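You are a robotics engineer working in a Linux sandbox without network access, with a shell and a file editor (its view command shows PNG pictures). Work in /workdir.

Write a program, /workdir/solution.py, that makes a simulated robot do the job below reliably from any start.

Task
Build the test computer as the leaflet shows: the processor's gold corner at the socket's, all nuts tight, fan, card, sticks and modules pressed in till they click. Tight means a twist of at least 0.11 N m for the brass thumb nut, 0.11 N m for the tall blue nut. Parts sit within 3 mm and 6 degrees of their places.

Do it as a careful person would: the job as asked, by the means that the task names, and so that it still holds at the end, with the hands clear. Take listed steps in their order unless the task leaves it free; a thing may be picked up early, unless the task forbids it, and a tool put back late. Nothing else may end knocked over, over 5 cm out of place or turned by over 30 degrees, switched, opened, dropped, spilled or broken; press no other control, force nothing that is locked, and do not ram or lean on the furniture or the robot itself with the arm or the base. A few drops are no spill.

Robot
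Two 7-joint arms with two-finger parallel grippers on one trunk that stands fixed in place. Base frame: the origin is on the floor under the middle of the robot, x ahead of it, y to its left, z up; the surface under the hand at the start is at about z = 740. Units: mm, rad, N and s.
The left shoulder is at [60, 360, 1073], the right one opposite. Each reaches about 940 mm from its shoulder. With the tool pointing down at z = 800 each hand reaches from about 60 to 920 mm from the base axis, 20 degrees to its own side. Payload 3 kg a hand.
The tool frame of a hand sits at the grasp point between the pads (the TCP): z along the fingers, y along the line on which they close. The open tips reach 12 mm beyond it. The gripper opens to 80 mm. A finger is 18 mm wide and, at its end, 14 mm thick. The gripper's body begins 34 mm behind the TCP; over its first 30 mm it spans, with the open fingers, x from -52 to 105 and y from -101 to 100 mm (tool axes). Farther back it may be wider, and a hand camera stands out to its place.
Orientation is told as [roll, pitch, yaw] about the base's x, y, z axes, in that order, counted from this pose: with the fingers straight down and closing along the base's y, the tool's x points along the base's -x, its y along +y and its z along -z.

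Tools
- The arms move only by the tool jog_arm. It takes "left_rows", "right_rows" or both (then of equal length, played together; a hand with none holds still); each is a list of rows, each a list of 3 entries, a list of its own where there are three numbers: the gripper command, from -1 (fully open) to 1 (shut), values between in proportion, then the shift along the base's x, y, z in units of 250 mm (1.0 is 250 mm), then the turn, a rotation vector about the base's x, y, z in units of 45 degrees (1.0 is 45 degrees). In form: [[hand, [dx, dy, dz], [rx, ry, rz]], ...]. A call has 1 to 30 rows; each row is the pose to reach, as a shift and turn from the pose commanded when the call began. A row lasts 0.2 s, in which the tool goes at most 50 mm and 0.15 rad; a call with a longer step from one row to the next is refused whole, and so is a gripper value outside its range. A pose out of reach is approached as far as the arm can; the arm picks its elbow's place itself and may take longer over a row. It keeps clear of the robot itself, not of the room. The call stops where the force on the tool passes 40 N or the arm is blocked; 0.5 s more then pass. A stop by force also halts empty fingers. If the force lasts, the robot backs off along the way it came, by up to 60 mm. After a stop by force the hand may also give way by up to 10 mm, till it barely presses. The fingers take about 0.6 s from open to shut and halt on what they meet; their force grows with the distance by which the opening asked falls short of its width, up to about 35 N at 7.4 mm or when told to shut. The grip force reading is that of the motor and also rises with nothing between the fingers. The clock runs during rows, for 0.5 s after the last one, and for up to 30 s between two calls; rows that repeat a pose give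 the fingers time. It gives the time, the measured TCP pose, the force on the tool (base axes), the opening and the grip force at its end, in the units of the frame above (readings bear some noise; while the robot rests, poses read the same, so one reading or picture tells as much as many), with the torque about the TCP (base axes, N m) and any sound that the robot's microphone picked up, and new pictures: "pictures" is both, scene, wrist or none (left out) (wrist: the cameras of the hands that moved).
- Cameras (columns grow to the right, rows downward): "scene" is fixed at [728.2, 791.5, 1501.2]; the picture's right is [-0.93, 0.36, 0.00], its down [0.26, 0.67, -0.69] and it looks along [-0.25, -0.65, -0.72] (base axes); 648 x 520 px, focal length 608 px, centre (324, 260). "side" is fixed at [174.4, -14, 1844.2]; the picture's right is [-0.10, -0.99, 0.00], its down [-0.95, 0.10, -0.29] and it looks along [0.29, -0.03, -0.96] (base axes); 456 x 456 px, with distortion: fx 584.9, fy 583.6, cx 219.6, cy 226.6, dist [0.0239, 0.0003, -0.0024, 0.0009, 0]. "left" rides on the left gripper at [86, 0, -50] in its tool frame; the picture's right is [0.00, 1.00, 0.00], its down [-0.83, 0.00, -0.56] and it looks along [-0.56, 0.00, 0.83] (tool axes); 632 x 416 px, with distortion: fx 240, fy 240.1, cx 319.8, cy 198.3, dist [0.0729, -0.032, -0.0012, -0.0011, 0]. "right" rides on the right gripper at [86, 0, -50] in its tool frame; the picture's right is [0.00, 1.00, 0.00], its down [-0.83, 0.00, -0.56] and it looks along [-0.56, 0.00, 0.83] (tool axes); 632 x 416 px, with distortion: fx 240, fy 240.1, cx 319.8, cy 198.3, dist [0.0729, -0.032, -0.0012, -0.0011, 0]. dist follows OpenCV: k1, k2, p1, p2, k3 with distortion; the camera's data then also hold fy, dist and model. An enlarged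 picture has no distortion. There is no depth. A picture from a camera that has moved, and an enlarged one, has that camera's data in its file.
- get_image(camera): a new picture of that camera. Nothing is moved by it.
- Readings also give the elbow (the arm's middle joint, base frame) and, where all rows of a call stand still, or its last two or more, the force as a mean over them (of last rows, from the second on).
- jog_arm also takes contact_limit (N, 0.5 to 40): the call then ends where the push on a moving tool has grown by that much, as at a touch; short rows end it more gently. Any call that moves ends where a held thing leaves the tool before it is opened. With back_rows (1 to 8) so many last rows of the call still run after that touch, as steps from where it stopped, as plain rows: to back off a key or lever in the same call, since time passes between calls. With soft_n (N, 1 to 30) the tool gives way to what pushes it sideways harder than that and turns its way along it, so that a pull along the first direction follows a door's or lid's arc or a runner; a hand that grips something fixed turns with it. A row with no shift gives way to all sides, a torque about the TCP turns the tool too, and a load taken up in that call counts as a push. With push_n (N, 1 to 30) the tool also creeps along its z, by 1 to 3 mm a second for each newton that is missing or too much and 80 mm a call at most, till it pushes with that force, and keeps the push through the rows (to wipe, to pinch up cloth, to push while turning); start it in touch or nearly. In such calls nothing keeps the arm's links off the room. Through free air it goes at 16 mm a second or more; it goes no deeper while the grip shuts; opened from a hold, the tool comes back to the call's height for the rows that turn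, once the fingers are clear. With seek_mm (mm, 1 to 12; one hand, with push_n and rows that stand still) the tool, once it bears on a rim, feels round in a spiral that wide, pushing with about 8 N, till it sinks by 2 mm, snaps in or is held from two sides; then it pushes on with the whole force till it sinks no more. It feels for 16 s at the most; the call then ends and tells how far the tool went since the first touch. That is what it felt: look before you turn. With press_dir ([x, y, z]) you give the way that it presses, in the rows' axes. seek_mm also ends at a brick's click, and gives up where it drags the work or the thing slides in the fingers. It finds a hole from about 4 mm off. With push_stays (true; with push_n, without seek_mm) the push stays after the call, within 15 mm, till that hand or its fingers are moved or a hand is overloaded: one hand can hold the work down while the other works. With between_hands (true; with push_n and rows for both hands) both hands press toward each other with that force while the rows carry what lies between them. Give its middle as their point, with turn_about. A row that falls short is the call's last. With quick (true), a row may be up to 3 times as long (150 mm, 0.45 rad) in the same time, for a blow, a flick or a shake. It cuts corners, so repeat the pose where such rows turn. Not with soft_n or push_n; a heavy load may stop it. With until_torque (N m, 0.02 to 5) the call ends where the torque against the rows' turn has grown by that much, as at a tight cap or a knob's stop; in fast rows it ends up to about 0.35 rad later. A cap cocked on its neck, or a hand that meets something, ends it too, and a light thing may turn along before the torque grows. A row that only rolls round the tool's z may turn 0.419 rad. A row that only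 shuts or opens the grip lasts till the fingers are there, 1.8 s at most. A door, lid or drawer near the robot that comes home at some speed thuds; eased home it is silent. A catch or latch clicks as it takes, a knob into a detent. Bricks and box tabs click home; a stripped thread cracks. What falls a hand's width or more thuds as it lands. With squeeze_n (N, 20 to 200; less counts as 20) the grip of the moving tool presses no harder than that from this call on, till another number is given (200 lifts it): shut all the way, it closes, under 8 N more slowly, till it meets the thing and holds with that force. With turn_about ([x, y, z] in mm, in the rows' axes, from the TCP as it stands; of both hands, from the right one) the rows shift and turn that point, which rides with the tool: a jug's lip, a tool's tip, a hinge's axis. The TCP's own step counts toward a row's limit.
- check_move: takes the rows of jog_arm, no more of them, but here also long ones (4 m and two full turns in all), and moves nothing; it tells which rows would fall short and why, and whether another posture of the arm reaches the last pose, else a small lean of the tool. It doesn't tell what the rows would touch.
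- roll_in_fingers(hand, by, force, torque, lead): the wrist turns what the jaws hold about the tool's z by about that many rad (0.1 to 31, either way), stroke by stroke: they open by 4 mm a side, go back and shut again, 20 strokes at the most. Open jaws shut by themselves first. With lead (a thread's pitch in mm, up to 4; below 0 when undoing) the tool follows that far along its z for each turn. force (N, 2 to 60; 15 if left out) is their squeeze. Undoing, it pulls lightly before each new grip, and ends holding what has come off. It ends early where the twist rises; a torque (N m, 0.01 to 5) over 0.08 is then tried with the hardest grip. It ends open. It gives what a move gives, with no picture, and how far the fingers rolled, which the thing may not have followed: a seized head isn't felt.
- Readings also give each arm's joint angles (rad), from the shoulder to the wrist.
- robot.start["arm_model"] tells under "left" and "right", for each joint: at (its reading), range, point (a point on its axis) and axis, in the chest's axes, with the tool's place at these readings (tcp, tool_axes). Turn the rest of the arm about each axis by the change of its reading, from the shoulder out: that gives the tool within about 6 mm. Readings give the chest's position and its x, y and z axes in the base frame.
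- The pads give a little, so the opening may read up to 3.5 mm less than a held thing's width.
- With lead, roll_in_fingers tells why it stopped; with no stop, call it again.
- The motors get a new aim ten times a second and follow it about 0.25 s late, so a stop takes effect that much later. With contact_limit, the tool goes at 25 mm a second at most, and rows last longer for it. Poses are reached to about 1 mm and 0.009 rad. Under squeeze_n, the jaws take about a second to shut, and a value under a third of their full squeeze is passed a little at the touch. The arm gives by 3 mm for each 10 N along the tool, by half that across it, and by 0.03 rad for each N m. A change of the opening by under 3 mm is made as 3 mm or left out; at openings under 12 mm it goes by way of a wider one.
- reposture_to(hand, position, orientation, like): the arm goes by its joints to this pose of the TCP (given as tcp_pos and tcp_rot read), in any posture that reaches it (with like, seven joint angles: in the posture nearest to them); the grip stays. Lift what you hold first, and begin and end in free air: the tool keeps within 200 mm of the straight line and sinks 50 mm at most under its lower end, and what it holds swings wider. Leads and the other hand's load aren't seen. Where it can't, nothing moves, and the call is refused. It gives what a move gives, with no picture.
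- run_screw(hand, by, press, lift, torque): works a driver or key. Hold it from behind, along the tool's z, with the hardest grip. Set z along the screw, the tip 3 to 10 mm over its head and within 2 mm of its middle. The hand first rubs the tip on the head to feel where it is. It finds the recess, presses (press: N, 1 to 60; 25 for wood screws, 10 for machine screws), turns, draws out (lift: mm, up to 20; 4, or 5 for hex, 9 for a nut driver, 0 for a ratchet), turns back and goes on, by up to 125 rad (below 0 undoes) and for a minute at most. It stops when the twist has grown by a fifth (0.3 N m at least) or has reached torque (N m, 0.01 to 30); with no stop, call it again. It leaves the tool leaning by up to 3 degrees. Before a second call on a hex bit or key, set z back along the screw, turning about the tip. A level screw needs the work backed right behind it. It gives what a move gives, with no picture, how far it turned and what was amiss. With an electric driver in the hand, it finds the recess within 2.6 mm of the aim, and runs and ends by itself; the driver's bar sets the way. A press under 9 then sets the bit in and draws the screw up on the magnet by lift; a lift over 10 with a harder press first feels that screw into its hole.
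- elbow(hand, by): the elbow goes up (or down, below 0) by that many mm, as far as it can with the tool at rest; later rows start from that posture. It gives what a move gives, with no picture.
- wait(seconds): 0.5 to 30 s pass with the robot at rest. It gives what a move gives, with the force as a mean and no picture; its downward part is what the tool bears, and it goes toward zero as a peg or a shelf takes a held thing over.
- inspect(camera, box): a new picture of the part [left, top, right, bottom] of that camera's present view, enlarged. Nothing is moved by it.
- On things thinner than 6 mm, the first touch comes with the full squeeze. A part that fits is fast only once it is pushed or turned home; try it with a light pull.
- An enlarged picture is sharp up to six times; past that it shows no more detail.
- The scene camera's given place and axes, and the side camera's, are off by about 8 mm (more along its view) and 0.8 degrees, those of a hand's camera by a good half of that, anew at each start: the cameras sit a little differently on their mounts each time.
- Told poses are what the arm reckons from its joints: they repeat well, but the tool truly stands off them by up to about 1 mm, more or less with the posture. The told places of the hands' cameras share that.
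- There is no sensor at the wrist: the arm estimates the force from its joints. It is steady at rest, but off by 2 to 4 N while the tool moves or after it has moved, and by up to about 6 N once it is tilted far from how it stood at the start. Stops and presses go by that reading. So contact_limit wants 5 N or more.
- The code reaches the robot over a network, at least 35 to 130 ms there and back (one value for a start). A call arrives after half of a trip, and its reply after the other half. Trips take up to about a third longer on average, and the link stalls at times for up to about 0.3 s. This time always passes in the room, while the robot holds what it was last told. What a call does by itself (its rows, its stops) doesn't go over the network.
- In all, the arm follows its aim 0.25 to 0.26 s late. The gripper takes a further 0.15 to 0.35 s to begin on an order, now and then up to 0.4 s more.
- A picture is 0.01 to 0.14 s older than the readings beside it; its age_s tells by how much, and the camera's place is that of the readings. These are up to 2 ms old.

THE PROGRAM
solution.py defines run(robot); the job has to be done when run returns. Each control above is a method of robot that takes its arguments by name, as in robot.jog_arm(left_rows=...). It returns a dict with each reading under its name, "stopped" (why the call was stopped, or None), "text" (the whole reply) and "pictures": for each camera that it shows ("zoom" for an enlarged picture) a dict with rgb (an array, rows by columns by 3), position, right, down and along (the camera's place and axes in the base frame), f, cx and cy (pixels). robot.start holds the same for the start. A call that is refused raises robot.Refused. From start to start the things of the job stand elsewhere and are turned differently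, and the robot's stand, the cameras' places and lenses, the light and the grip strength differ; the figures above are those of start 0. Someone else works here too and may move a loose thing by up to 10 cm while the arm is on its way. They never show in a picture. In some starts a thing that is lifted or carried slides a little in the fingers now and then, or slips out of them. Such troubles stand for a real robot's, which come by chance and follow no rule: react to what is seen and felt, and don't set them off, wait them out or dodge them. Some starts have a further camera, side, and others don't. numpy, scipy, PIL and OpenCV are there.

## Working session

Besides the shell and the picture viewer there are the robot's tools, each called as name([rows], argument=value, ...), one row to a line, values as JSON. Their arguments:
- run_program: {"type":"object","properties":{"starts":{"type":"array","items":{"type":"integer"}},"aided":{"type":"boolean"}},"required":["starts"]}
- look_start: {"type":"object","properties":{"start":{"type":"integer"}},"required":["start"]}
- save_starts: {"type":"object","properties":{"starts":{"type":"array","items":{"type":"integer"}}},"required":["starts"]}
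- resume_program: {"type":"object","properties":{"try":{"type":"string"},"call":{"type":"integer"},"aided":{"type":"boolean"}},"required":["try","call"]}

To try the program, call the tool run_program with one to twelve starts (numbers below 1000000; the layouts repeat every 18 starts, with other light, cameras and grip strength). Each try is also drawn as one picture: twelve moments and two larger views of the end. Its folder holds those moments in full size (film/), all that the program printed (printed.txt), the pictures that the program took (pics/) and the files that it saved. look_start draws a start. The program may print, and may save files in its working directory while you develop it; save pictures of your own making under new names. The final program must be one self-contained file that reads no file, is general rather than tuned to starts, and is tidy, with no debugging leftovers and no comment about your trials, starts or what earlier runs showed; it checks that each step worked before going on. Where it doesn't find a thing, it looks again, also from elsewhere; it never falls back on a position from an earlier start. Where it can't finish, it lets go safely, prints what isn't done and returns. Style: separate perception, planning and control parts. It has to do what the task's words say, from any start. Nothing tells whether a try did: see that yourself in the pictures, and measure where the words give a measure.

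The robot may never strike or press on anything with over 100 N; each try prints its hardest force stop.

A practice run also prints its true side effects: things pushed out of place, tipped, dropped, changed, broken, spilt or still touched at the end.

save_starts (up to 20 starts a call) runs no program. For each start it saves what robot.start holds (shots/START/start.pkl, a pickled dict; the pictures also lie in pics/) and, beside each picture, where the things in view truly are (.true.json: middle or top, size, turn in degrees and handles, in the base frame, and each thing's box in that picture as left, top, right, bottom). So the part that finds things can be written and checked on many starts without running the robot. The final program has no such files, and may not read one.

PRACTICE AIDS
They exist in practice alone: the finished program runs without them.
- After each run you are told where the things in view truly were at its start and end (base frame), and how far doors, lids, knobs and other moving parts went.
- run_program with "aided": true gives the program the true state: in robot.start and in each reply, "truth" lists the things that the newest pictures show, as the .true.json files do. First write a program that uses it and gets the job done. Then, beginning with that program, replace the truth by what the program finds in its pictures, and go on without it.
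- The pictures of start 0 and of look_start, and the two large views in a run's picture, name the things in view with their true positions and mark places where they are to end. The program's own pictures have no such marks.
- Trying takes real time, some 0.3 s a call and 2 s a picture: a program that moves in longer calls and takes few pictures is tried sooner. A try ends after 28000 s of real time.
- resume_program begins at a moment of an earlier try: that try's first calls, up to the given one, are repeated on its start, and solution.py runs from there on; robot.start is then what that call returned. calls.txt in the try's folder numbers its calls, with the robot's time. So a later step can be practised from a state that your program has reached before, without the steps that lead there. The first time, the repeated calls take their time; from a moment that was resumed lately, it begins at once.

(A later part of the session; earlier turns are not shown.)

```bash
cd /workdir && cat dev/lib.py dev/hook.py dev/eA.py; cat dev/t7.py dev/t8.py
```

```text
import glob,pickle,sys,time
for _f in sorted(glob.glob('/workdir/src/*.py')): exec(compile(open(_f).read(),_f,'exec'))
np.set_printoptions(precision=2,suppress=True,linewidth=200)
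def load(run): return pickle.load(open(glob.glob(f'/workdir/runs/{run}')[0]+'/log.pkl','rb'))
def told(p):
    M=np.array([p['right'],p['down'],p['along']]).T; u,s,v=np.linalg.svd(M); T=np.eye(4); T[:3,:3]=u@v; T[:3,3]=p['position']; return T
def tcp(p):
    T=np.eye(4); T[:3,:3]=p['R']; T[:3,3]=p['tcp']; return T
NOM=np.eye(4); NOM[:3,:3]=np.array([[0,1,0],[-np.cos(np.radians(34)),0,-np.sin(np.radians(34))],[-np.sin(np.radians(34)),0,np.cos(np.radians(34))]]).T; NOM[:3,3]=86,0,-50
def six(T): return np.r_[T[:3,3],Rotation.from_matrix(T[:3,:3]).as_rotvec(degrees=True)]
def overlay(view,items,scale=1,gamma=0.7,crop=None):
    im=(255*(np.clip(view.rgb,0,255)/255)**gamma).astype(np.uint8)[...,::-1].copy()
    im=cv2.resize(im,None,fx=scale,fy=scale,interpolation=cv2.INTER_CUBIC)
    for solids,pose in items:
        P,N,t,o=edge_points(solids,pose,view,900)
        for q,k in zip(view.project(carry(pose,P)),t):
            q=(q+0.5)*scale-0.5
            im[int(round(q[1])),int(round(q[0]))]=(0,0,255) if k else (255,0,255)
            if scale>1.4: cv2.circle(im,(int(q[0]*16),int(q[1]*16)),10,(0,0,255) if k else (255,0,255),-1,cv2.LINE_AA,4)
    if crop: im=im[int(crop[1]*scale):int(crop[3]*scale),int(crop[0]*scale):int(crop[2]*scale)]
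    return im
def sheet(ims,cols,name='/workdir/v/a.png',labels=None):
    h=max(i.shape[0] for i in ims); w=max(i.shape[1] for i in ims); rows=(len(ims)+cols-1)//cols
    o=np.zeros((rows*h,cols*w,3),np.uint8)
    for k,i in enumerate(ims):
        i=i.copy()
        if labels: cv2.putText(i,str(labels[k]),(3,14),0,0.5,(0,255,255),1)
        o[(k//cols)*h:(k//cols)*h+i.shape[0],(k%cols)*w:(k%cols)*w+i.shape[1]]=i
    cv2.imwrite(name,o)
def ray(view,uv):
    f=(np.array(uv,float)-view.centre)/view.focal
    return view.camera[:3,:3]@np.r_[f,1]
def onplane(view,uv,axis,val,pose=np.eye(4)):
    B=inverse(pose); e=carry(B,view.eye); r=B[:3,:3]@ray(view,uv)
    return e+r*(val-e[axis])/r[axis]
def measure(make,par,sets,free,its=5,reach=(1.5,1.0,0.7,0.5,0.5,0.5,0.5,0.5),prior=1.0,verbose=True):
    """make(par,extra)->solids; sets: list of dict(views=[(view,extra)],pose,doubt). Joint fit of dimensions and poses."""
    par=dict(par); p0=dict(par); nf=len(free)
    for it in range(its):
        H=np.eye(nf)*prior; b=np.array([p0[k]-par[k] for k in free],float)*prior; keep=[]; errs=[]; cache={}
        for S in sets:
            basis=np.diag(np.array(S['doubt'],float))[np.array(S['doubt'])>0]
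            Js,Ks,es,ws=[],[],[],[]
            for v,x in S['views']:
                if x not in cache: cache[x]=(make(par,x),[make({**par,k:par[k]+0.01},x) for k in free])
                sol,alts=cache[x]
                ev=Evidence(sol,S['pose'],v,reach[it]*3,700)
                if len(ev.points)<5: continue
                e,s=ev.nearest(S['pose'],max(reach[it]*ev.scale*0.6,0.8))
                K=np.zeros((len(e),nf))
                for o in set(ev.owner):
                    m=ev.owner==o; P=ev.points[m]; a=sol[o].starts; d=sol[o].ends-a
                    t=np.clip(np.einsum('pek,ek->pe',P[:,None]-a,d)/np.maximum((d*d).sum(1),1e-9),0,1)
                    i=np.linalg.norm(a+t[...,None]*d-P[:,None],axis=2).argmin(1); t=t[np.arange(len(P)),i]
                    for k,alt in enumerate(alts):
                        Q=alt[o].starts[i]+(alt[o].ends-alt[o].starts)[i]*t[:,None]
                        K[m,k]=np.sum((v.project(carry(S['pose'],Q))-ev.pixels[m])*ev.normals[m],1)/0.01
                Js.append(ev.rates(S['pose'],basis) if len(basis) else np.zeros((len(e),0))); Ks.append(K); es.append(e)
                ws.append(s/(1+(e/max(reach[it]*ev.scale*0.5,0.8))**2)**2)
                errs.append(e[s>0.4])
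            J,K,e,w=np.vstack(Js),np.vstack(Ks),np.concatenate(es),np.concatenate(ws)
            A=np.linalg.inv(J.T@(J*w[:,None])+np.eye(len(basis))*1.0); B=J.T@(K*w[:,None]); c=J.T@(w*e)
            H+=K.T@(K*w[:,None])-B.T@A@B; b+=K.T@(w*e)-B.T@A@c; keep.append((S,basis,A,B,c))
        d=np.linalg.solve(H,b) if nf else np.zeros(0)
        for k,x in zip(free,d): par[k]+=x
        for S,basis,A,B,c in keep:
            if len(basis): S['pose']=nudged(S['pose'],(A@(c-B@d))@basis)
    sd=np.sqrt(np.diag(np.linalg.inv(H))) if nf else []
    if verbose: print('rms',round(1.48*np.median(abs(np.concatenate(errs))),2),' '.join(f'{k}={par[k]:.2f}'+('?' if s>0.3 else '') for k,s in zip(free,sd)))
    return par
def ba_mount(t,r):
    T=NOM@turn(*r); T[:3,3]+=t; return T
BA={4:((4.68,4.73,-4.21),(0.44,-0.68,0.06)),22:((-8.24,-1.07,1.8),(0.24,-0.48,0.27)),9:((-1.23,4.23,0.98),(-0.58,-0.48,0.42))}
def getview(run,n):
    d=pickle.load(open(glob.glob(f'/workdir/runs/{run}')[0]+f'/views/{n:03d}.pkl','rb')); d['rgb']=cv2.imdecode(d['png'],1)
    v=View(d,d['pose']@d['mount'],d['balance'],[(finger_solids(d['w'])+HAND_BODY[:1],d['pose'])]); v.d=d; return v
def allviews(run,tag=None):
    n=len(glob.glob(glob.glob(f'/workdir/runs/{run}')[0]+'/views/*.pkl')); V=[getview(run,i+1) for i in range(n)]
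    return [v for v in V if tag is None or v.d['tag']==tag]
def show(v,scale=1,gamma=0.7): return overlay(v,[],scale,gamma)
def tri(pairs):
    A=np.zeros((3,3));b=np.zeros(3)
    for v,uv in pairs:
        r=unit(ray(v,uv)); M=np.eye(3)-np.outer(r,r); A+=M; b+=M@v.eye
    return np.linalg.solve(A,b)
def ortho(v,pose,xs,ys,z,S,gamma=0.6,grid=10):
    X,Y=np.meshgrid(np.arange(xs[1],xs[0],-1/S),np.arange(ys[1],ys[0],-1/S),indexing='ij')
    im=read(v.rgb,v.project(carry(pose,np.stack([X,Y,np.full_like(X,z)],-1))))
    im=(255*(np.clip(im,0,255)/255)**gamma).astype('u1')[...,::-1].copy()
    if grid:
        for x in range(int(np.ceil(xs[0]/grid))*grid,int(xs[1])+1,grid):
            r=int(round((xs[1]-x)*S)); cv2.line(im,(0,r),(8,r),(0,0,255)); cv2.putText(im,str(x),(9,r+4),0,0.35,(0,0,255))
            for y in range(int(np.ceil(ys[0]/grid))*grid,int(ys[1])+1,grid): cv2.circle(im,(int(round((ys[1]-y)*S)),r),1,(0,0,255),-1)
        for y in range(int(np.ceil(ys[0]/grid))*grid,int(ys[1])+1,grid):
            c=int(round((ys[1]-y)*S)); cv2.putText(im,str(y),(c-10,12),0,0.35,(0,0,255))
    return im
def old005(i):
    p=load('005_start0')[i]; m=MOUNT0[p['cam']]; v=View(p,tcp(p)@m,(.98,.98,1.045),[(finger_solids(80)+HAND_BODY[:1],tcp(p))]); return v
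MOUNT0={'left':getview('010*',7).d['mount'],'right':getview('010*',24).d['mount']}
import re
def kind_of(n): return next(k for k in KINDS+[TRAY] if k.name.startswith(n))
_PL=[FRAME_PLACE]+[p for ps in STEPS for p in ps]
def restore(d):
    sc=Scene(d['tray'],d.get('leaflet',d['tray']@BEHIND_FRAME)); sc.seen=np.unpackbits(d['seen'])[:len(sc.seen)]>0
    for n,pose,pl,done in d['things']:
        t=Thing(kind_of(n),pose); t.place=None if pl is None else _PL[pl]; t.done=done; sc.things.append(t)
    for t,f in zip(sc.things,d.get('flags',[])): t.doubtful,t.askew=f
    sc.upset={k for k in KINDS if k.name in d.get('upset',[])}
    return sc
def ids(run):
    out=[]
    for l in open(glob.glob(f'/workdir/runs/{run}')[0]+'/log.txt'):
        m=re.match(r'\[\d+\] id v(\d+) (.*?) ([\d.-]+) \[(.*)\] yaw (\S+) tilt (\d+)',l)
        if m: out.append((int(m[1]),kind_of(m[2]),float(m[3]),np.array(m[4].split(),float)))
    return out
def reid(run,n):
    _,kind,m0,pos=next(e for e in ids(run) if e[0]==n); v=getview(run,n)
    if not v.d['state']: return v,kind,*identify(v,kind,v.project(pos),unblocked(v),lambda *a:TABLE)
    sc=restore(v.d['state']); vb=v.behind(sc.blockers())
    px=(np.array(v.rgb.shape[1::-1])-1)/2 if kind.radius<100 and v.inside(v.project(pos),60) and length(v.project(pos)-[316,208])<90 else v.project(pos+(0,0,8))
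    m,pose=identify(vb,kind,px,sc.unexplained(vb,kind)&unblocked(v),sc.support); return vb,kind,m,pose
def idsheet(items,cols=3,scale=0.66):
    ims=[];lab=[]
    for run,n in items:
        v,k,m,pose=reid(run,n); ims.append(cv2.resize(overlay(v,[(k.solids,pose)]),None,fx=scale,fy=scale,interpolation=cv2.INTER_AREA) if scale<1 else overlay(v,[(k.solids,pose)],scale)); lab.append(f'{run[-2:]} v{n} {k.name[:6]} {m:.2f} c{colour_score(v,k,pose):.2f}')
    sheet(ims,cols,labels=lab)
def wire(v,items,scale=1,col=(0,0,255)):
    im=show(v,scale)
    for solids,pose in items:
        eye=carry(inverse(pose),v.eye)
        for s in solids:
            if s.show=='none': continue
            a,b,_=s.edges_from(eye)
            for p,q in zip(a,b):
                P=carry(pose,np.linspace(p,q,20)); P=P[(P-v.eye)@v.camera[:3,2]>5]
                if len(P)>1: cv2.polylines(im,[np.clip(((v.project(P)+.5)*scale-.5)*16,-1e6,1e6).astype(np.int32)],False,col,1,cv2.LINE_AA,4)
    return im
def tl(T): return f'({T[0,3]:.0f},{T[1,3]:.0f},{T[2,3]:.0f} y{heading(T[:3,1])-90:.0f} p{np.degrees(np.arcsin(np.clip(T[2,0],-1,1))):.0f})'
def state(run,call):
    folder=glob.glob(f'/workdir/runs/{run}')[0]; files=sorted(glob.glob(folder+'/states/*.pkl')); first=pickle.load(open(files[0],'rb'))
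    d=pickle.load(open([f for f in files if int(f[-8:-4])<=call][-1],'rb')); sc=restore(d['scene'])
    for t in sc.things: t.pose=t.pose.copy(); t.pose[:3,:3]=Rotation.from_matrix(t.pose[:3,:3]).as_matrix()
    P=Planner(sc,{k:Arm(first['start'],k) for k in('left','right')}); P.busy_side=d['busy']; return sc,P
def trs(t): return f'DRAG {t.pick.side} {t.cost:.1f} {tl(t.pick.tool)} -> {tl(t.put.tool)}' if t.thing and t.hold is None else f'{t.thing.kind.name} {t.pick.side} {t.cost:.1f} {tl(t.pick.tool)} c{t.pick.cost:.1f} -> {tl(t.put.tool)} c{t.put.cost:.1f} {"PLACE" if t.place else "ASIDE"}{" ROUGH"*t.hold.pinch.rough}{" HANDOVER"*bool(t.handover)} {t.hold.tool[:3,3].round(1)}' if t.thing else 'none'


# ---- development hooks (not part of the final program) ----
import pickle as _pk, os as _os, time as _time, sys as _sys, json as _json
np.set_printoptions(precision=2,suppress=True,linewidth=200)
cv2.setNumThreads(1)
_LOG=open('log.txt','a',buffering=1); _N=[0,0]; _os.makedirs('views',exist_ok=True); _T0=_time.time()
def dbg(*a): print(' '.join(' '.join(map(str,(f'[{_N[1]}]',*a))).split()),file=_LOG)
def six(T): return np.r_[T[:3,3],Rotation.from_matrix(T[:3,:3]).as_rotvec(degrees=True)]
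def tl(T): return f'({T[0,3]:.0f},{T[1,3]:.0f},{T[2,3]:.0f} y{heading(T[:3,1])-90:.0f} p{np.degrees(np.arcsin(np.clip(T[2,0],-1,1))):.0f})'
_call=Link.call; _S=['left']; _G={}
def _logged(self,control,**kw):
    try: r=_call(self,control,**kw)
    except Trouble as e: dbg('REFUSED',e); raise
    _N[1]+=1; _G['link']=self
    if control not in('inspect','wait'):
        side=kw.get('hand') or ('left' if 'left_rows' in kw else 'right' if 'right_rows' in kw else _S[0]); _S[0]=side
        o={k:v for k,v in kw.items() if not k.endswith('rows') and k not in('pictures','hand','press_dir')}
        rows=kw.get(side+'_rows')
        extra=[l for l in r['text'].split('\n') if l.strip() and 'joints allow' not in l and not l.startswith(('time_s','left_','right_','chest','truth'))]
        if side+'_tcp_pos' in r:
            x=' | '.join(extra)
            for u,w in(('the force on the tool changed by as much as was asked','TOUCH'),("; the commanded pose now lies on the row's line, as far along as the tool got",''),('; the commanded pose is now the measured one',''),(' (left hand)',''),(' (right hand)',''),('stopped in ',''),('tool went since the first touch','went'),('it sank and bears again, or is held from two sides','SANK/HELD')): x=x.replace(u,w)
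            f=lambda v,n=1:' '.join(f'{t:.{n}f}' for t in v)
            print(f'[{_N[1]}]',side[0],'' if rows else control,f'{len(rows)}r g{40*(1-rows[-1][0]):.0f}' if rows else '',' '.join(f'{k[:7]}={v}' for k,v in o.items()),'>',f(r[side+'_tcp_pos']),'|',f(np.degrees(r[side+'_tcp_rot'])),'| F',f(r[side+'_ft_force'],0),'T',f(r[side+'_wrist_torque'],2),'w',r[side+'_grip_width'],'E',f(r[side+'_elbow'][1:],0),x[:400],file=_LOG)
    return r
Link.call=_logged
_snap=Hand.snap
def _kept(self,points=None):
    p=_snap(self,points); _N[0]+=1
    f=_sys._getframe(2); tag=f.f_code.co_name
    if tag.startswith('<') or tag=='view': tag=f.f_back.f_code.co_name
    d={k:p[k] for k in('f','cx','cy','position','right','down','along')}
    sc=_G.get('scene')
    d.update(png=cv2.imencode('.jpg',p['rgb'],[1,97,cv2.IMWRITE_JPEG_SAMPLING_FACTOR,cv2.IMWRITE_JPEG_SAMPLING_FACTOR_444])[1],cam=self.side,pose=self.pose,mount=self.mount,balance=self.balance,w=self.width,tag=tag,call=_N[1],truth=self.link.readings.get('truth'),state=sc and _state(sc))
    _pk.dump(d,open(f'views/{_N[0]:03d}.pkl','wb'))
    return p
Hand.snap=_kept
_PL=[FRAME_PLACE]+[p for ps in STEPS for p in ps]
def _state(sc): return dict(tray=sc.tray,leaflet=_G['leaflet'],seen=np.packbits(sc.seen),flags=[(t.doubtful,t.askew) for t in sc.things],upset=[k.name for k in sc.upset],things=[(t.kind.name,t.pose,_PL.index(t.place) if t.place else None,t.done) for t in sc.things])
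def _restore(d):
    sc=Scene(d['tray'],d.get('leaflet',d['tray']@BEHIND_FRAME)); sc.seen=np.unpackbits(d['seen'])[:len(sc.seen)]>0
    for n,pose,pl,done in d['things']:
        t=Thing(next(k for k in KINDS if k.name==n),pose); t.place=None if pl is None else _PL[pl]; t.done=done; sc.things.append(t)
    for t,f in zip(sc.things,d.get('flags',[])): t.doubtful,t.askew=f
    sc.upset={k for k in KINDS if k.name in d.get('upset',[])}
    return sc
def _wrap(owner,name,after,before=None):
    get=(lambda:owner[name]) if isinstance(owner,dict) else (lambda:getattr(owner,name)); f=get()
    def g(*a,**k):
        b=before(*a,**k) if before else None
        r=f(*a,**k); after(r,b,*a,**k); return r
    owner.__setitem__(name,g) if isinstance(owner,dict) else setattr(owner,name,g)
_g=globals(); _nop=lambda *a,**k:None
_wrap(Scene,'__init__',lambda r,b,s,tray,lf:(_G.update(scene=s,leaflet=lf),dbg('tray',six(tray),'leaflet',six(inverse(tray@BEHIND_FRAME)@lf))))
_wrap(Hand,'calibrate',lambda r,b,h:dbg('calib',h.side,round(r,2),six(inverse(CAMERA_MOUNT)@h.mount),h.balance))
_wrap(_g,'identify',lambda r,b,v,kind,*a:dbg('id',f'v{_N[0]}',kind.name,round(r[0],2),r[1][:3,3].round(1),'yaw',round(heading(r[1][:3,1])-90),'tilt',round(angle_between(r[1][:3,2],UP))))
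_wrap(_g,'judge',lambda r,b,*a:_G.update(merit=r[0]))
_wrap(_g,'fit_shape',lambda r,b,*a,**k:_G.update(score=r[1]))
_wrap(_g,'find_again',lambda r,b,h,sc,t:dbg('again',f'v{_N[0]}',t.kind.name,r,round(_G['merit'],2),'d',(t.pose-b)[:3,3].round(1),turn_between(b,t.pose).round(1)),lambda h,sc,t:t.pose)
_wrap(_g,'measure_build',lambda r,b,h,sc,*a:dbg('build',f'v{_N[0]}',r,round(_G['score'],2),six(sc.base.pose),'d',(sc.base.pose-b)[:2,3]),lambda h,sc,*a:sc.base.pose)
_wrap(_g,'measure_seated',lambda r,b,h,sc,t,*a:dbg('seated',f'v{_N[0]}',t.kind.name,round(r[0],2),six(inverse(min(alike(t.kind,sc.pose_of(t.place)),key=lambda p:length(turn_between(p,r[1]))))@r[1]).round(1)))
_wrap(Sighting,'__init__',lambda r,b,s,h,k,g,*a:dbg('sight',f'v{_N[0]}',k.name,round(s.score,2),six(s.pose@inverse(g)).round(1)))
_wrap(Load,'update',lambda r,b,s,*a:r>0.01 and dbg('slid',round(r,1)))
_wrap(Handling,'height',lambda r,b,s,load,goal:dbg('height',load.thing.kind.name,round(r,1),'xy',((load.hand.pose@load.pose)-goal)[:2,3].round(1)))
_wrap(_g,'identify_askew',lambda r,b,v,kind,*a:dbg('askew',f'v{_N[0]}',kind.name,round(r[0],2),six(r[1]).round(1)))
_wrap(_g,'resolve',lambda r,b,v,sc,t:dbg('resolve',t.kind.name,r,'ASKEW' if t.askew else 'flat',t.middle.round(1),'tilt',round(angle_between(t.pose[:3,2],UP)),'true',[(q['centre'],q['tilt']) for q in _G['link'].readings.get('truth') or [] if length(q['centre']-t.middle)<20]))
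_wrap(Turning,'slips',lambda r,b,*a:dbg('proof',r))
_wrap(_g,'find_build',lambda r,b,h,sc:dbg('find_build',r,six(sc.base.pose)))
_wrap(Setting,'sweep',lambda r,b,*a:dbg('sweep',round(r.cost,1),r.side,r.hold and r.hold.tool[2,3],r.first and round(r.first),r.last and round(r.last)))
def _tr(s,t): dbg('TRANSFER DRAG ASIDE',t.thing.kind.name,t.pick.side,round(t.cost,1),tl(t.pick.tool),'->',tl(t.put.tool)) if t.hold is None else dbg('TRANSFER',t.thing.kind.name,t.pick.side,round(t.cost,1),tl(t.pick.tool),'->',tl(t.put.tool),'PLACE' if t.place else 'ASIDE','ROUGH'*t.hold.pinch.rough,'HANDOVER'*bool(t.handover),t.hold.tool[:3,3].round(1))
_wrap(Handling,'carry_out',_nop,_tr)
def _adv(job,places):
    dbg('==',places[0].kind.name,len(places),f"sim {job.handling.link.readings['time_s']:.0f} real {_time.time()-_T0:.0f} cpu {_time.process_time():.0f}")
    _pk.dump(dict(scene=_state(job.scene),hands={s:(h.mount,h.balance,h.opening,h.aim) for s,h in job.hands.items()},busy=job.planner.busy_side,leads=[(l.kind.name,l.spot,l.count) for l in job.scene.leads],
      start={k:v for k,v in job.handling.link.robot.start.items() if k in('arm_model','chest position')},lens={s:h.lens for s,h in job.hands.items()} if not _os.path.exists('states') else None),
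      open((_os.makedirs('states',exist_ok=True) or 'states')+f'/{_N[1]:04d}.pkl','wb'))
_wrap(Job,'advance',_nop,_adv)
_wrap(Job,'recover',_nop,lambda j,t:dbg('TROUBLE',t))
_CFG=_json.load(open('/workdir/dev/cfg.json')); _run=run
def run(robot):
    if 'arm_model' in robot.start:
        if _CFG.get('stop'): STEPS[_CFG['stop']-1:]=[]
        _run(robot)
        if 'scene' in _G: _pk.dump(_state(_G['scene']),open('end.pkl','wb'))
        dbg('END',f"sim {_G['link'].readings['time_s']:.0f} real {_time.time()-_T0:.0f} cpu {_time.process_time():.0f}"); return
    import glob
    folder=glob.glob(f"/workdir/runs/{_CFG['try']}")[0]; files=sorted(glob.glob(folder+'/states/*.pkl'))
    first=_pk.load(open(files[0],'rb')); d=_pk.load(open(f"{folder}/states/{_CFG['call']:04d}.pkl",'rb'))
    robot.start={**first['start'],**robot.start,'pictures':first['lens']}
    link=Link(robot); hands={s:Hand(link,s) for s in('left','right')}
    for s,h in hands.items(): h.mount,h.balance,h.opening,h.aim=d['hands'][s]
    job=Job(link,hands,_restore(d['scene'])); job.planner.busy_side=d['busy']; job.scene.leads=[Lead(next(k for k in KINDS if k.name==n),p,c) for n,p,c in d.get('leads',[])]
    if _CFG.get('stop'): STEPS[_CFG['stop']-1:]=[]
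    try:
        for places in STEPS: job.take_step(places)
    except Trouble as e: print('Stopped',e)
    job.finish()


# experiment: drop things; cfg "drop": kinds, "skip": step indices
for _i in sorted(_CFG.get('skip',[]),reverse=True): del STEPS[_i]
_DROP=list(_CFG.get('drop',[])); _seat=Handling.seat
def _dropping(self,load,place,planned):
    n=next((n for n in _DROP if load.thing.kind.name.startswith(n)),None)
    if n and (load.thing.kind.count==1 or len(self.scene.loose(load.thing.kind))==1):
        _DROP.remove(n); h=load.hand; rg=np.random.default_rng(int(abs(h.position).sum()*1000))
        up=rg.choice([5,12,25,45,70]); h.go(shift(z=up)@h.aim); h.go(shift(*rg.normal(0,3,2))@h.aim)
        if up>60: h.go(shift(*unit((planned[:3,3]-h.position)*(1,1,0))*rg.uniform(0,60))@h.aim)
        dbg('DROP',n,up); h.set_fingers(min(80,load.hold.pinch.width+8)); h.go(shift(z=40)@h.aim); h.set_fingers(0); load.check()
    return _seat(self,load,place,planned)
Handling.seat=_dropping
_take=Job.take_step
def _going_on(self,places):
    try: _take(self,places)
    except Trouble as e:
        dbg('GAVEUP',e); self.scene.leads.clear()
        if places[0].kind in(SPACER,BOARD): raise
Job.take_step=_going_on
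MOST_TROUBLES=6; MOST_MOVES=22
exec(open('/workdir/dev/lib.py').read())
run,call,k=sys.argv[1],int(sys.argv[2]),kind_of(sys.argv[3])
sc,P=state(run,call); places=[p for ps in STEPS for p in ps if p.kind is k and not sc.at(p)]; t0=time.time()
for th in sc.loose(k):
    print(run,six(th.pose),'tray',sc.tray[:2,3],th.doubtful,th.askew); S=P.setting(th); goal=P.goal(places[0])
    print('takers',S.sides_for(k,th.pose),S.sides_for(k,th.pose,goal),'givers',S.sides_for(k,goal,th.pose),S.sides_for(k,goal))
for t in P.transfers(places):
    print('  ',trs(t),round(time.time()-t0),flush=True)
    if t.thing and len(sys.argv)<5: break
for b in sc.loose(BOARD):
    c=sc.covered_by(b); print('board',six(b.pose),len(c),trs(P.removal(b,c.mean(0) if len(c) else b.middle)),round(time.time()-t0))
# synthetic lying parts: t8.py RUN call kind n
exec(open('/workdir/dev/lib.py').read())
run,k=sys.argv[1],kind_of(sys.argv[2]); rg=np.random.default_rng(int(sys.argv[3]))
call=int(next(l for l in open(glob.glob(f'/workdir/runs/{run}')[0]+'/log.txt') if '== '+k.name in l).split(']')[0][1:])
for i in range(int(sys.argv[4])):
    sc,P=state(run,call); places=[p for ps in STEPS for p in ps if p.kind is k and not sc.at(p)]; t0=time.time()
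    th=sc.loose(k)[0]; [sc.things.remove(o) for o in sc.loose(k)[1:]]; S=P.setting(th); m=th.middle
    while True:
        xy=m[:2]+rg.normal(0,70,2); rest=k.rests[rg.integers(1,len(k.rests))]
        pose=shift(*xy,sc.support(xy,k))@turn(z=rg.uniform(0,360))@rest
        if S.relief.headroom(carry(pose,k.skin),1)>-0.5 and S.relief.wall_room(carry(pose,k.skin))>0: break
    th.pose=pose; print(k.name,(th.middle-sc.tray[:3,3]).round(),six(pose)[3:].round())
    print('   takings',len(S.takings(k,pose)),S.sides_for(k,pose),[sum(x[2].side==s for x in S.takings(k,P.goal(places[0]))) for s in P.arms])
    for t in P.transfers(places):
        if t.thing:
            print('  ',trs(t),round(time.time()-t0),flush=True)
            if t.handover: print('     ',round(t.handover.cost,1),six(t.handover.part@t.hold.tool)[:3].round(),lean_of(t.handover.part@t.hold.tool).round(),lean_of(t.handover.part@t.handover.hold.tool).round(),t.handover.hold.tool[:3,3].round())
            break
    else: print('   NONE',round(time.time()-t0))
```

```bash
cd /workdir && cat dev/lg.sh dev/s1.py dev/ev.sh dev/watch.sh; dev/lg.sh 028_start151 420 475 220
```

```text
#!/bin/bash
# lg.sh RUN_start from to [width]
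awk -F'[][]' -v a=$2 -v b=$3 '$2>=a && $2<=b' /workdir/runs/$1/log.txt | sed -e 's/ T [-0-9. ]* w / w /' | grep -v '] ==' | sed -e 's/ E [-0-9]* [0-9]* / /' -e 's/stops so far[^|]*//' | cut -c1-${4:-150}
exec(open('/workdir/dev/lib.py').read())
items=[a.split(':') for a in sys.argv[2:]]
ims=[];lab=[]
for r,n in items:
    v=getview(r,int(n)); ims.append(cv2.resize(show(v),None,fx=0.66,fy=0.66,interpolation=cv2.INTER_AREA)); lab.append(f'{r[-3:]} v{n}')
sheet(ims,int(sys.argv[1]),labels=lab)
#!/bin/bash
# ev.sh RUN_start kind [n]: events of one kind
grep -E "TROUBLE|TRANSFER|DROP|GAVEUP|resolve" /workdir/runs/$1/log.txt | awk -v k="$2" '/DROP/{on=($3==k)} on' | sed -e 's/memory stick/stick/; s/network card/card/; s/ module//; s/TRANSFER //; s/resolve //; s/ true \[\]//; s/the //g' | cut -c1-118 | head -${3:-12}
#!/bin/bash
# watch.sh RUN : condensed logs
for d in /workdir/runs/$1*; do echo "#### $(basename $d)"; grep -E "TROUBLE|END|REFUSED|ASIDE|DROP|GAVEUP|HANDOVER|resolve" $d/log.txt | grep -v "can be brought" | cut -c1-110; done
[422] r  11r g80  > 524.5 -272.1 871.9 | 0.2 6.0 75.2 | F 1 2 1 w 80.0 
[424] askew v129 processor 0.74 [ 527.8 -259.3 754.5 0.7 -0. 6.1]
[424] resolve processor True flat [ 528. -259.4 756.3] tilt 0 true [([527.0, -259.0, 757.0], 0)]
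[424] TRANSFER processor right 7.2 (528,-259,768 y-174 p0) -> (573,-88,804 y-181 p-0) PLACE [ 0. 0. 13.7]
[425] r  18r g54  > 527.7 -259.2 832.8 | -0.1 0.2 -174.1 | F 1 2 1 w 54.0 
[427] again v130 processor True 0.64 d [-0.7 -0.1 0. ] [ 0. 0. -0.2]
[428] r  3r g38  > 527.0 -259.5 793.9 | 0.0 0.0 -174.1 | F -0 1 0 w 38.0 
[429] r  8r g38 contact=10 > 528.0 -259.5 768.3 | 0.0 0.0 -174.1 | F 0 4 4 w 38.0 
[430] r  3r g0  > 528.3 -259.5 768.4 | 0.0 0.1 -174.1 | F 0 4 4 w 31.9 
[432] sight v131 processor 0.45 [ 1.8 0.1 -1.5 -0.1 0.3 -0.2]
[433] r  4r g0  > 527.2 -259.6 783.5 | 0.0 0.0 -174.1 | F 0 2 2 w 31.9 
[434] r  10r g0  > 574.3 -87.9 842.1 | -0.1 0.2 179.2 | F 0 2 1 w 0.0 row 10: the held thing left the tool
[435] r  3r g47  > 574.2 -87.9 842.3 | -0.1 0.3 179.2 | F 0 2 1 w 47.5 
[436] r  6r g47  > 573.7 -87.5 907.6 | -0.1 0.3 179.2 | F 0 3 -0 w 47.5 
[438] seated v132 processor 0.12 [ 0.1 1.4 0.6 -0. -0.4 -0. ]
[440] build v134 True 0.8 [573.56 -69.42 782.86 0.07 0.02 -0.71] d [0.13 0.35]
[441] seated v135 processor 0.15 [-0.7 0.9 -0.8 0.3 0.1 -0. ]
[441] TROUBLE the processor is not in its place
[442] r  26r g80  > 576.6 -86.8 925.0 | 0.0 22.1 -0.1 | F 1 1 1 w 79.4 
[445] r  8r g80  > 620.3 -360.0 1039.9 | 0.3 0.0 0.1 | F 1 2 -0 w 79.4 
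[446] l  15r g80  > 574.3 -91.0 925.3 | 0.3 22.1 -70.0 | F -0 1 -1 w 79.4 
[449] l  15r g80  > 619.6 480.5 1040.8 | -0.2 -0.3 0.4 | F -0 1 -1 w 79.4 
[450] r  11r g80  > 575.4 -85.2 925.3 | -0.2 22.0 69.8 | F 0 1 2 w 79.4 
[453] r  22r g80  > 596.6 -206.3 864.1 | 0.0 5.9 -74.9 | F 0 1 1 w 79.4 
[456] r  11r g80  > 586.6 -217.6 864.1 | 0.0 5.9 0.1 | F 0 2 1 w 79.4 
[459] r  11r g80  > 596.1 -231.1 864.1 | -0.1 6.0 75.1 | F 1 2 2 w 79.4 
[461] askew v141 processor 0.04 [ 580.9 -233.4 776. 113.1 136.3 29.2]
[461] resolve processor False flat [ 599.8 -218.2 742.3] tilt 0 true []
[462] r  22r g80  > 523.5 -226.8 869.0 | -0.2 6.0 -75.2 | F 2 2 1 w 79.4 
[465] r  11r g80  > 513.1 -240.1 869.4 | 0.2 6.2 0.4 | F 1 1 1 w 79.4 
[468] r  11r g80  > 523.5 -253.1 868.4 | -0.2 6.0 74.9 | F -0 2 2 w 79.4 
[470] askew v144 processor 0.01 [ 539.3 -215.7 739.4 -26.9 3.7 32.1]
[470] resolve processor False flat [ 527.6 -239.9 747.3] tilt 0 true []
[471] r  11r g80  > 620.1 -359.9 1040.3 | -0.1 0.0 -0.1 | F 1 1 1 w 79.4 
[472] l  11r g80  > 567.0 160.2 863.0 | -0.2 5.9 -75.1 | F 1 2 -0 w 79.4 
[475] l  11r g80  > 557.6 146.8 863.8 | 0.1 6.1 0.3 | F 1 1 -1 w 79.4 
```

```bash
cd /workdir && cat src/30_* src/42_*
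```

```text
# ---------------------------------------------------------------------------
# Perception: pictures and the fitting of shapes to their edges
# ---------------------------------------------------------------------------

# Hue, its tolerance and the least saturation of each colour that things have.
HUES = {'teal': (184, 16, 0.22), 'orange': (22, 11, 0.45), 'gold': (59, 26, 0.48),
        'red': (1, 10, 0.4), 'blue': (219, 16, 0.3), 'purple': (270, 24, 0.24),
        'green': (128, 34, 0.25), 'tan': (38, 12, 0.2)}


def ramp(values, start, end):
    return np.clip((values - start) / (end - start), 0, 1)


class View:
    """A picture without distortion, taken from a known place."""

    def __init__(self, picture, camera, balance=(1.0, 1.0, 1.0), blockers=()):
        self.rgb = picture['rgb'].astype(np.float32) * np.float32(balance)
        self.focal = picture['f']
        self.centre = np.array([picture['cx'], picture['cy']]) - 0.5
        self.camera = camera
        self.eye = camera[:3, 3]
        self.blockers = list(blockers)
        self._tints = {}

    def behind(self, blockers):
        """The same view with more things in its way."""
        other = copy.copy(self)
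        other.blockers = self.blockers + list(blockers)
        return other

    def project(self, points):
        local = (np.asarray(points, float) - self.eye) @ self.camera[:3, :3]
        depth = np.maximum(local[..., 2:], 1.0)
        return local[..., :2] / depth * self.focal + self.centre

    def inside(self, pixels, border=0.0):
        size = np.array(self.rgb.shape[1::-1]) - 1
        return np.all((pixels >= border) & (pixels <= size - border), -1)

    def on_level(self, pixels, height):
        """Where the rays of these pixels meet a level plane."""
        flat = (np.asarray(pixels, float) - self.centre) / self.focal
        rays = np.concatenate([flat, np.ones_like(flat[..., :1])], -1) @ self.camera[:3, :3].T
        return self.eye + rays * (height - self.eye[2]) / np.minimum(rays[..., 2:], -1e-3)

    def hidden(self, points, margin=0.5):
        """Which points lie behind the things that stand in this view's way."""
        covered = np.zeros(len(points), bool)
        for solids, pose in self.blockers:
            back = inverse(pose)
            eye, local = carry(back, self.eye), carry(back, points)
            ways = unit(local - eye)
            for solid in solids:
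                toward = solid.middle - eye
                near = (ways @ toward) ** 2 > toward @ toward - (solid.radius + 2 * margin) ** 2
                if near.any() and not solid.flat and solid.distance(eye) > margin:
                    covered[near] |= solid.hides(eye, local[near], margin)
        return covered

    def tint(self, name):
        """How well each pixel has the named colour, from 0 to 1."""
        if name not in self._tints:
            if 'hsv' not in self._tints:
                self._tints['hsv'] = cv2.split(cv2.cvtColor(cv2.GaussianBlur(self.rgb, (0, 0), 0.7),
                                                            cv2.COLOR_RGB2HSV))
            hue, saturation, value = self._tints['hsv']
            if name in HUES:
                middle, tolerance, least = HUES[name]
                fit = (ramp(np.abs(wrap(hue - middle)), tolerance + 4, tolerance - 4)
                       * ramp(saturation, least - 0.07, least + 0.07) * ramp(value, 14, 30))
            elif name == 'dark':
                fit = ramp(value, 130, 20) * (1 - self.tint('teal') * ramp(value, 30, 55))
            elif name == 'light':
                fit = ramp(value, 40, 190) * ramp(saturation, 0.45, 0.2)
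            else:
                fit = ramp(saturation * value / (value + 20), 0.27, 0.13)
            self._tints[name] = fit.astype(np.float32)
        return self._tints[name]


def read(image, pixels):
    pixels = pixels.astype(np.float32)
    return cv2.remap(image, pixels[..., 0], pixels[..., 1], cv2.INTER_LINEAR, borderMode=cv2.BORDER_REPLICATE)


def edge_points(solids, pose, view, most=500):
    """Points on a shape's visible edges: place, outward way in the picture, tint and solid.

    An edge with the shape's own colour on both sides is left out.
    """
    eye = carry(inverse(pose), view.eye)
    shown = [(index, solid, *solid.edges_from(eye)) for index, solid in enumerate(solids) if solid.show != 'none']
    starts, ends, outline = (np.concatenate([entry[k] for entry in shown]) for k in (2, 3, 4))
    owner = np.concatenate([np.full(len(entry[2]), entry[0]) for entry in shown])
    first, last = view.project(carry(pose, starts)), view.project(carry(pose, ends))
    reach = np.r_[0, np.cumsum(np.minimum(np.linalg.norm(last - first, axis=1), 800))]
    step = max(2.5, reach[-1] / (1.6 * most))
    marks = np.arange(step / 2, reach[-1], step)
    edge = np.searchsorted(reach, marks) - 1
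    share = (marks - reach[edge]) / (reach[edge + 1] - reach[edge])
    points = starts[edge] + (ends - starts)[edge] * share[:, None]
    world = carry(pose, points)
    pixels = view.project(world)
    keep = view.inside(pixels, 3) & ~view.hidden(world)
    for solid in solids:
        if not solid.flat:
            keep &= ~solid.hides(eye, points, -0.04)
    edge, points, pixels = edge[keep], points[keep], pixels[keep]
    normals = unit((last - first)[edge] @ [[0, 1], [-1, 0]])
    middles = view.project(carry(pose, [solid.middle for solid in solids]))[owner[edge]]
    normals *= np.where(np.sum(normals * (pixels - middles), 1) < 0, -1, 1)[:, None]
    tints = np.array([solid.tint or '' for solid in solids])[owner[edge]]
    tints = np.where(outline[edge], tints, '')
    beside = points + 0.6 * normals @ (pose[:3, :3].T @ view.camera[:3, :2]).T
    keep = np.ones(len(points), bool)
    for solid in solids:
        own = tints == solid.tint
        if own.any() and not solid.flat:
            keep[own] &= ~solid.hides(eye, 2 * beside[own] - eye, 0.0)
    return points[keep], normals[keep], tints[keep], owner[edge][keep]


class Evidence:
    """The picture's edge strength along the normals of a shape's edge points."""

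    def __init__(self, solids, pose, view, reach, most):
        self.view = view
        self.points, self.normals, tints, self.owner = edge_points(solids, pose, view, most)
        self.pixels = view.project(carry(pose, self.points))
        self.scale = view.focal / max(length(carry(pose, self.points.mean(0)) - view.eye), 1.0) if len(tints) else 1.0
        self.step = max(0.75, reach * self.scale / 22)
        self.offsets = np.arange(-24, 25) * self.step
        self.strength = np.zeros((len(tints), len(self.offsets)), np.float32)
        if not len(tints):
            return
        lines = self.pixels[:, None] + self.normals[:, None] * self.offsets[:, None]
        across = self.normals[:, None, ::-1] * [1, -1] * 1.2 * self.step
        image = cv2.GaussianBlur(view.rgb, (0, 0), 0.75 * self.step + 0.2)
        colours = (read(image, lines) + read(image, lines + across) + read(image, lines - across)) / 3
        self.slope = np.linalg.norm(np.gradient(colours, axis=1), axis=2) * view.inside(lines)
        contrast = self.slope / np.sqrt(colours.mean(2) + 15)
        self.strength = contrast ** 2 / (contrast ** 2 + 0.45 ** 2)
        gap = self.normals[:, None] * max(2.5, 1.5 * self.step)
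        for name in set(tints) - {''}:
            own = tints == name
            change = read(view.tint(name), (lines - gap)[own]) - read(view.tint(name), (lines + gap)[own])
            self.strength[own] *= ramp(change, -0.02, 0.3)
        self.strength[tints == ''] *= 0.6
        self.best = np.where(tints == '', 0.6, 1.0)

    def moved(self, pose):
        """How far each point has gone along its normal at this pose, in pixels."""
        return np.sum((self.view.project(carry(pose, self.points)) - self.pixels) * self.normals, 1)

    def rates(self, pose, basis):
        """Pixels of travel along the normals for each unit of each free motion."""
        here = self.moved(pose)
        return np.stack([(self.moved(nudged(pose, way * 0.01)) - here) / 0.01 for way in basis], 1)

    def nearest(self, pose, width):
        """For each point the way to the likeliest edge near it, and that edge's strength."""
        slope, rows = self.slope, np.arange(len(self.points))
        peak = np.zeros_like(slope, bool)
        peak[:, 1:-1] = (slope[:, 1:-1] >= slope[:, :-2]) & (slope[:, 1:-1] > slope[:, 2:])
        away = self.offsets - self.moved(pose)[:, None]
        merit = peak * self.strength * slope ** 0.3 * np.exp(-0.5 * (away / width) ** 2)
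        index = np.clip(merit.argmax(1), 1, len(self.offsets) - 2)
        before, at, after = (slope[rows, index + k] for k in (-1, 0, 1))
        fine = np.clip(0.5 * (before - after) / np.minimum(before - 2 * at + after, -1e-6), -0.5, 0.5)
        return away[rows, index] + fine * self.step, self.strength[rows, index] * peak[rows, index]


def nudged(pose, motion):
    """The pose after a small shift and turn in its own axes."""
    return pose @ shift(*motion[:3]) @ turn(*motion[3:])


def search_pose(proofs, pose, basis):
    """The mix of free motions that brings most edge points onto edges."""
    random = np.random.default_rng(1)
    rates = np.vstack([proof.rates(pose, basis) / proof.step for proof in proofs]).astype(np.float32)
    strength = np.vstack([proof.strength for proof in proofs])
    rows = np.arange(len(rates)) * strength.shape[1]
    seeds = np.zeros((1, len(basis)))
    for spread, blur, count in ((0.55, 1.6, 1500), (0.16, 1.1, 700), (0.05, 0.7, 400)):
        table = cv2.GaussianBlur(strength, (9, 1), blur)
        table[:, [0, -1]] = 0
        trials = seeds[random.integers(len(seeds), size=count)] + random.normal(0, spread, (count, len(basis)))
        trials = np.vstack([seeds, trials]).astype(np.float32)
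        columns = np.clip(trials @ rates.T + 24.5, 0, 48).astype(np.int32)
        scores = table.ravel()[columns + rows].mean(1) - 0.004 * np.sum(trials ** 2, 1)
        seeds = trials[np.argsort(-scores)[:8]]
    return nudged(pose, seeds[0] @ basis)


def settle_pose(proofs, pose, basis, widths):
    """Robust least squares onto the nearest edges; also gives the share of edges that were met."""
    rates = np.vstack([proof.rates(pose, basis) / proof.step for proof in proofs])
    total = np.zeros(len(basis))
    for width in widths:
        found = [proof.nearest(pose, width * proof.step) for proof in proofs]
        error = np.concatenate([way / proof.step for (way, _), proof in zip(found, proofs)])
        strength = np.concatenate([merit for _, merit in found])
        weight = strength / (1 + (error / width) ** 2) ** 2
        stiffness = rates.T @ (rates * weight[:, None]) + 25 * np.eye(len(basis))
        change = np.linalg.solve(stiffness, rates.T @ (weight * error) - 25 * total)
        total += change
        pose = nudged(pose, change @ basis)
    met = strength * np.exp(-0.5 * (error / 2.0) ** 2)
    return pose, float(met.sum() / sum(proof.best.sum() for proof in proofs))


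def fit_shape(sights, pose, doubt, rounds=3, most=500):
    """Fit a shape to pictures, from a guess.

    sights pairs each view with the solids that it shows; doubt gives how far the guess may be
    off along and about the shape's own axes (0 holds it). Gives the pose and a score up to 1.
    """
    basis = np.diag(np.array(doubt, float))[np.array(doubt) > 0]
    size = max(length(solid.middle) + solid.radius for solid in sights[0][1] if solid.show != 'none')
    reach = 1.2 * max(doubt[:3]) + np.radians(max(doubt[3:])) * size * 0.8
    score = 0.0
    for stage in range(rounds):
        shrink = 0.3 ** stage
        proofs = [Evidence(solids, pose, view, reach * shrink, most) for view, solids in sights]
        proofs = [proof for proof in proofs if len(proof.points) > 5]
        if not proofs:
            return pose, 0.0
        if stage == 0 or (stage == 1 and max(proof.step for proof in proofs) > 0.9):
            pose = search_pose(proofs, pose, basis * shrink)
        pose, score = settle_pose(proofs, pose, basis, (2.0, 1.5, 1.2, 1.0, 1.0))
    return pose, score


# ---------------------------------------------------------------------------
# Planning: room for the hand
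# ---------------------------------------------------------------------------

# Sideways margins in mm, and what it costs to make do with each.
CROWDING = {11: 0.0, 7: 0.7, 4: 2.0, 2: 6.0, 1: 14.0}


@functools.cache
def body_skin():
    points = np.vstack([solid.skin(2.0 if solid.corners[:, 2].max() > -45 else 5.0) for solid in HAND_BODY])
    return points[(points[:, 2] > -46) | (np.arange(len(points)) % 4 == 0)]


@functools.cache
def finger_skin(*widths):
    return np.vstack([solid.skin(2.0) for width in widths for solid in finger_solids(width)])


class Relief:
    """The height of whatever stands on the bench, as a map with cells of 1 mm, and the corner of its walls."""

    def __init__(self, corner, solids, heights=np.full((740, 1400), TABLE, np.float32)):
        self.from_corner, self.origin = inverse(corner), corner[:2, 3] - (705, 40)
        self.heights = heights.copy()
        for solid in solids:
            self.add(solid)
        self.grown = [self.heights]

    def add(self, solid):
        low = np.clip(np.floor(solid.corners.min(0)[:2] - self.origin), 0, self.heights.shape).astype(int)
        high = np.clip(np.ceil(solid.corners.max(0)[:2] - self.origin) + 1, 0, self.heights.shape).astype(int)
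        x, y = np.arange(low[0], high[0])[:, None] + self.origin[0], np.arange(low[1], high[1]) + self.origin[1]
        top, bottom = np.inf, -np.inf
        for normal, level in zip(solid.normals, solid.levels):
            plane = (level - normal[0] * x - normal[1] * y) / (normal[2] or 1e-9)
            top, bottom = (np.minimum(top, plane), bottom) if normal[2] >= 0 else (top, np.maximum(bottom, plane))
        part = self.heights[low[0]:high[0], low[1]:high[1]]
        part[:] = np.where(top >= bottom, np.maximum(part, top), part)

    def cells(self, points):
        cells = np.clip(np.round(points[..., :2] - self.origin).astype(int), 0, np.array(self.heights.shape) - 1)
        return cells[..., 0], cells[..., 1]

    def under(self, points, margin):
        """The heights at these points, if all that stands there were wider by the margin."""
        while len(self.grown) <= margin:
            shape = cv2.MORPH_RECT if len(self.grown) % 5 in (1, 3) else cv2.MORPH_CROSS
            self.grown.append(cv2.dilate(self.grown[-1], cv2.getStructuringElement(shape, (3, 3))))
        return self.grown[margin][self.cells(points)]

    def headroom(self, points, margin):
        """How far the points could sink."""
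        return float((points[:, 2] - self.under(points, margin)).min())

    def hemming(self, points, margin):
        """How deep the points lie, on average, below what is within the margin of them."""
        return float(np.clip(self.under(points, margin) - points[:, 2], 0, 15).mean()) + max(0, margin - self.wall_room(points))

    def wall_room(self, points):
        local = carry(self.from_corner, points)
        return min(-local[:, 0].max(), local[:, 1].min())

    def sinking(self, tool, fingers, margin=1):
        """How far the hand could sink from a pose and still keep this margin."""
        room = self.headroom(carry(tool, fingers), margin) - 0.5
        if room < -20:
            return room
        body = carry(tool, body_skin())
        if self.wall_room(body) < 5 + margin:
            return -np.inf
        return min(room, self.headroom(body, margin + 1) - 0.4 * margin - 0.8)

    def crowding(self, tool, fingers):
        """What the lack of room about the hand costs; infinite where the hand would touch."""
        if self.sinking(tool, fingers) < 0:
            return np.inf
        return next(cost for margin, cost in CROWDING.items() if self.sinking(tool, fingers, margin) >= 0)
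```

```bash
cd /workdir && python3 dev/s1.py 3 028_start151:131 028_start151:132 028_start151:135 028_start151:136 028_start151:137 028_start151:138
```

```text
(no output)
```

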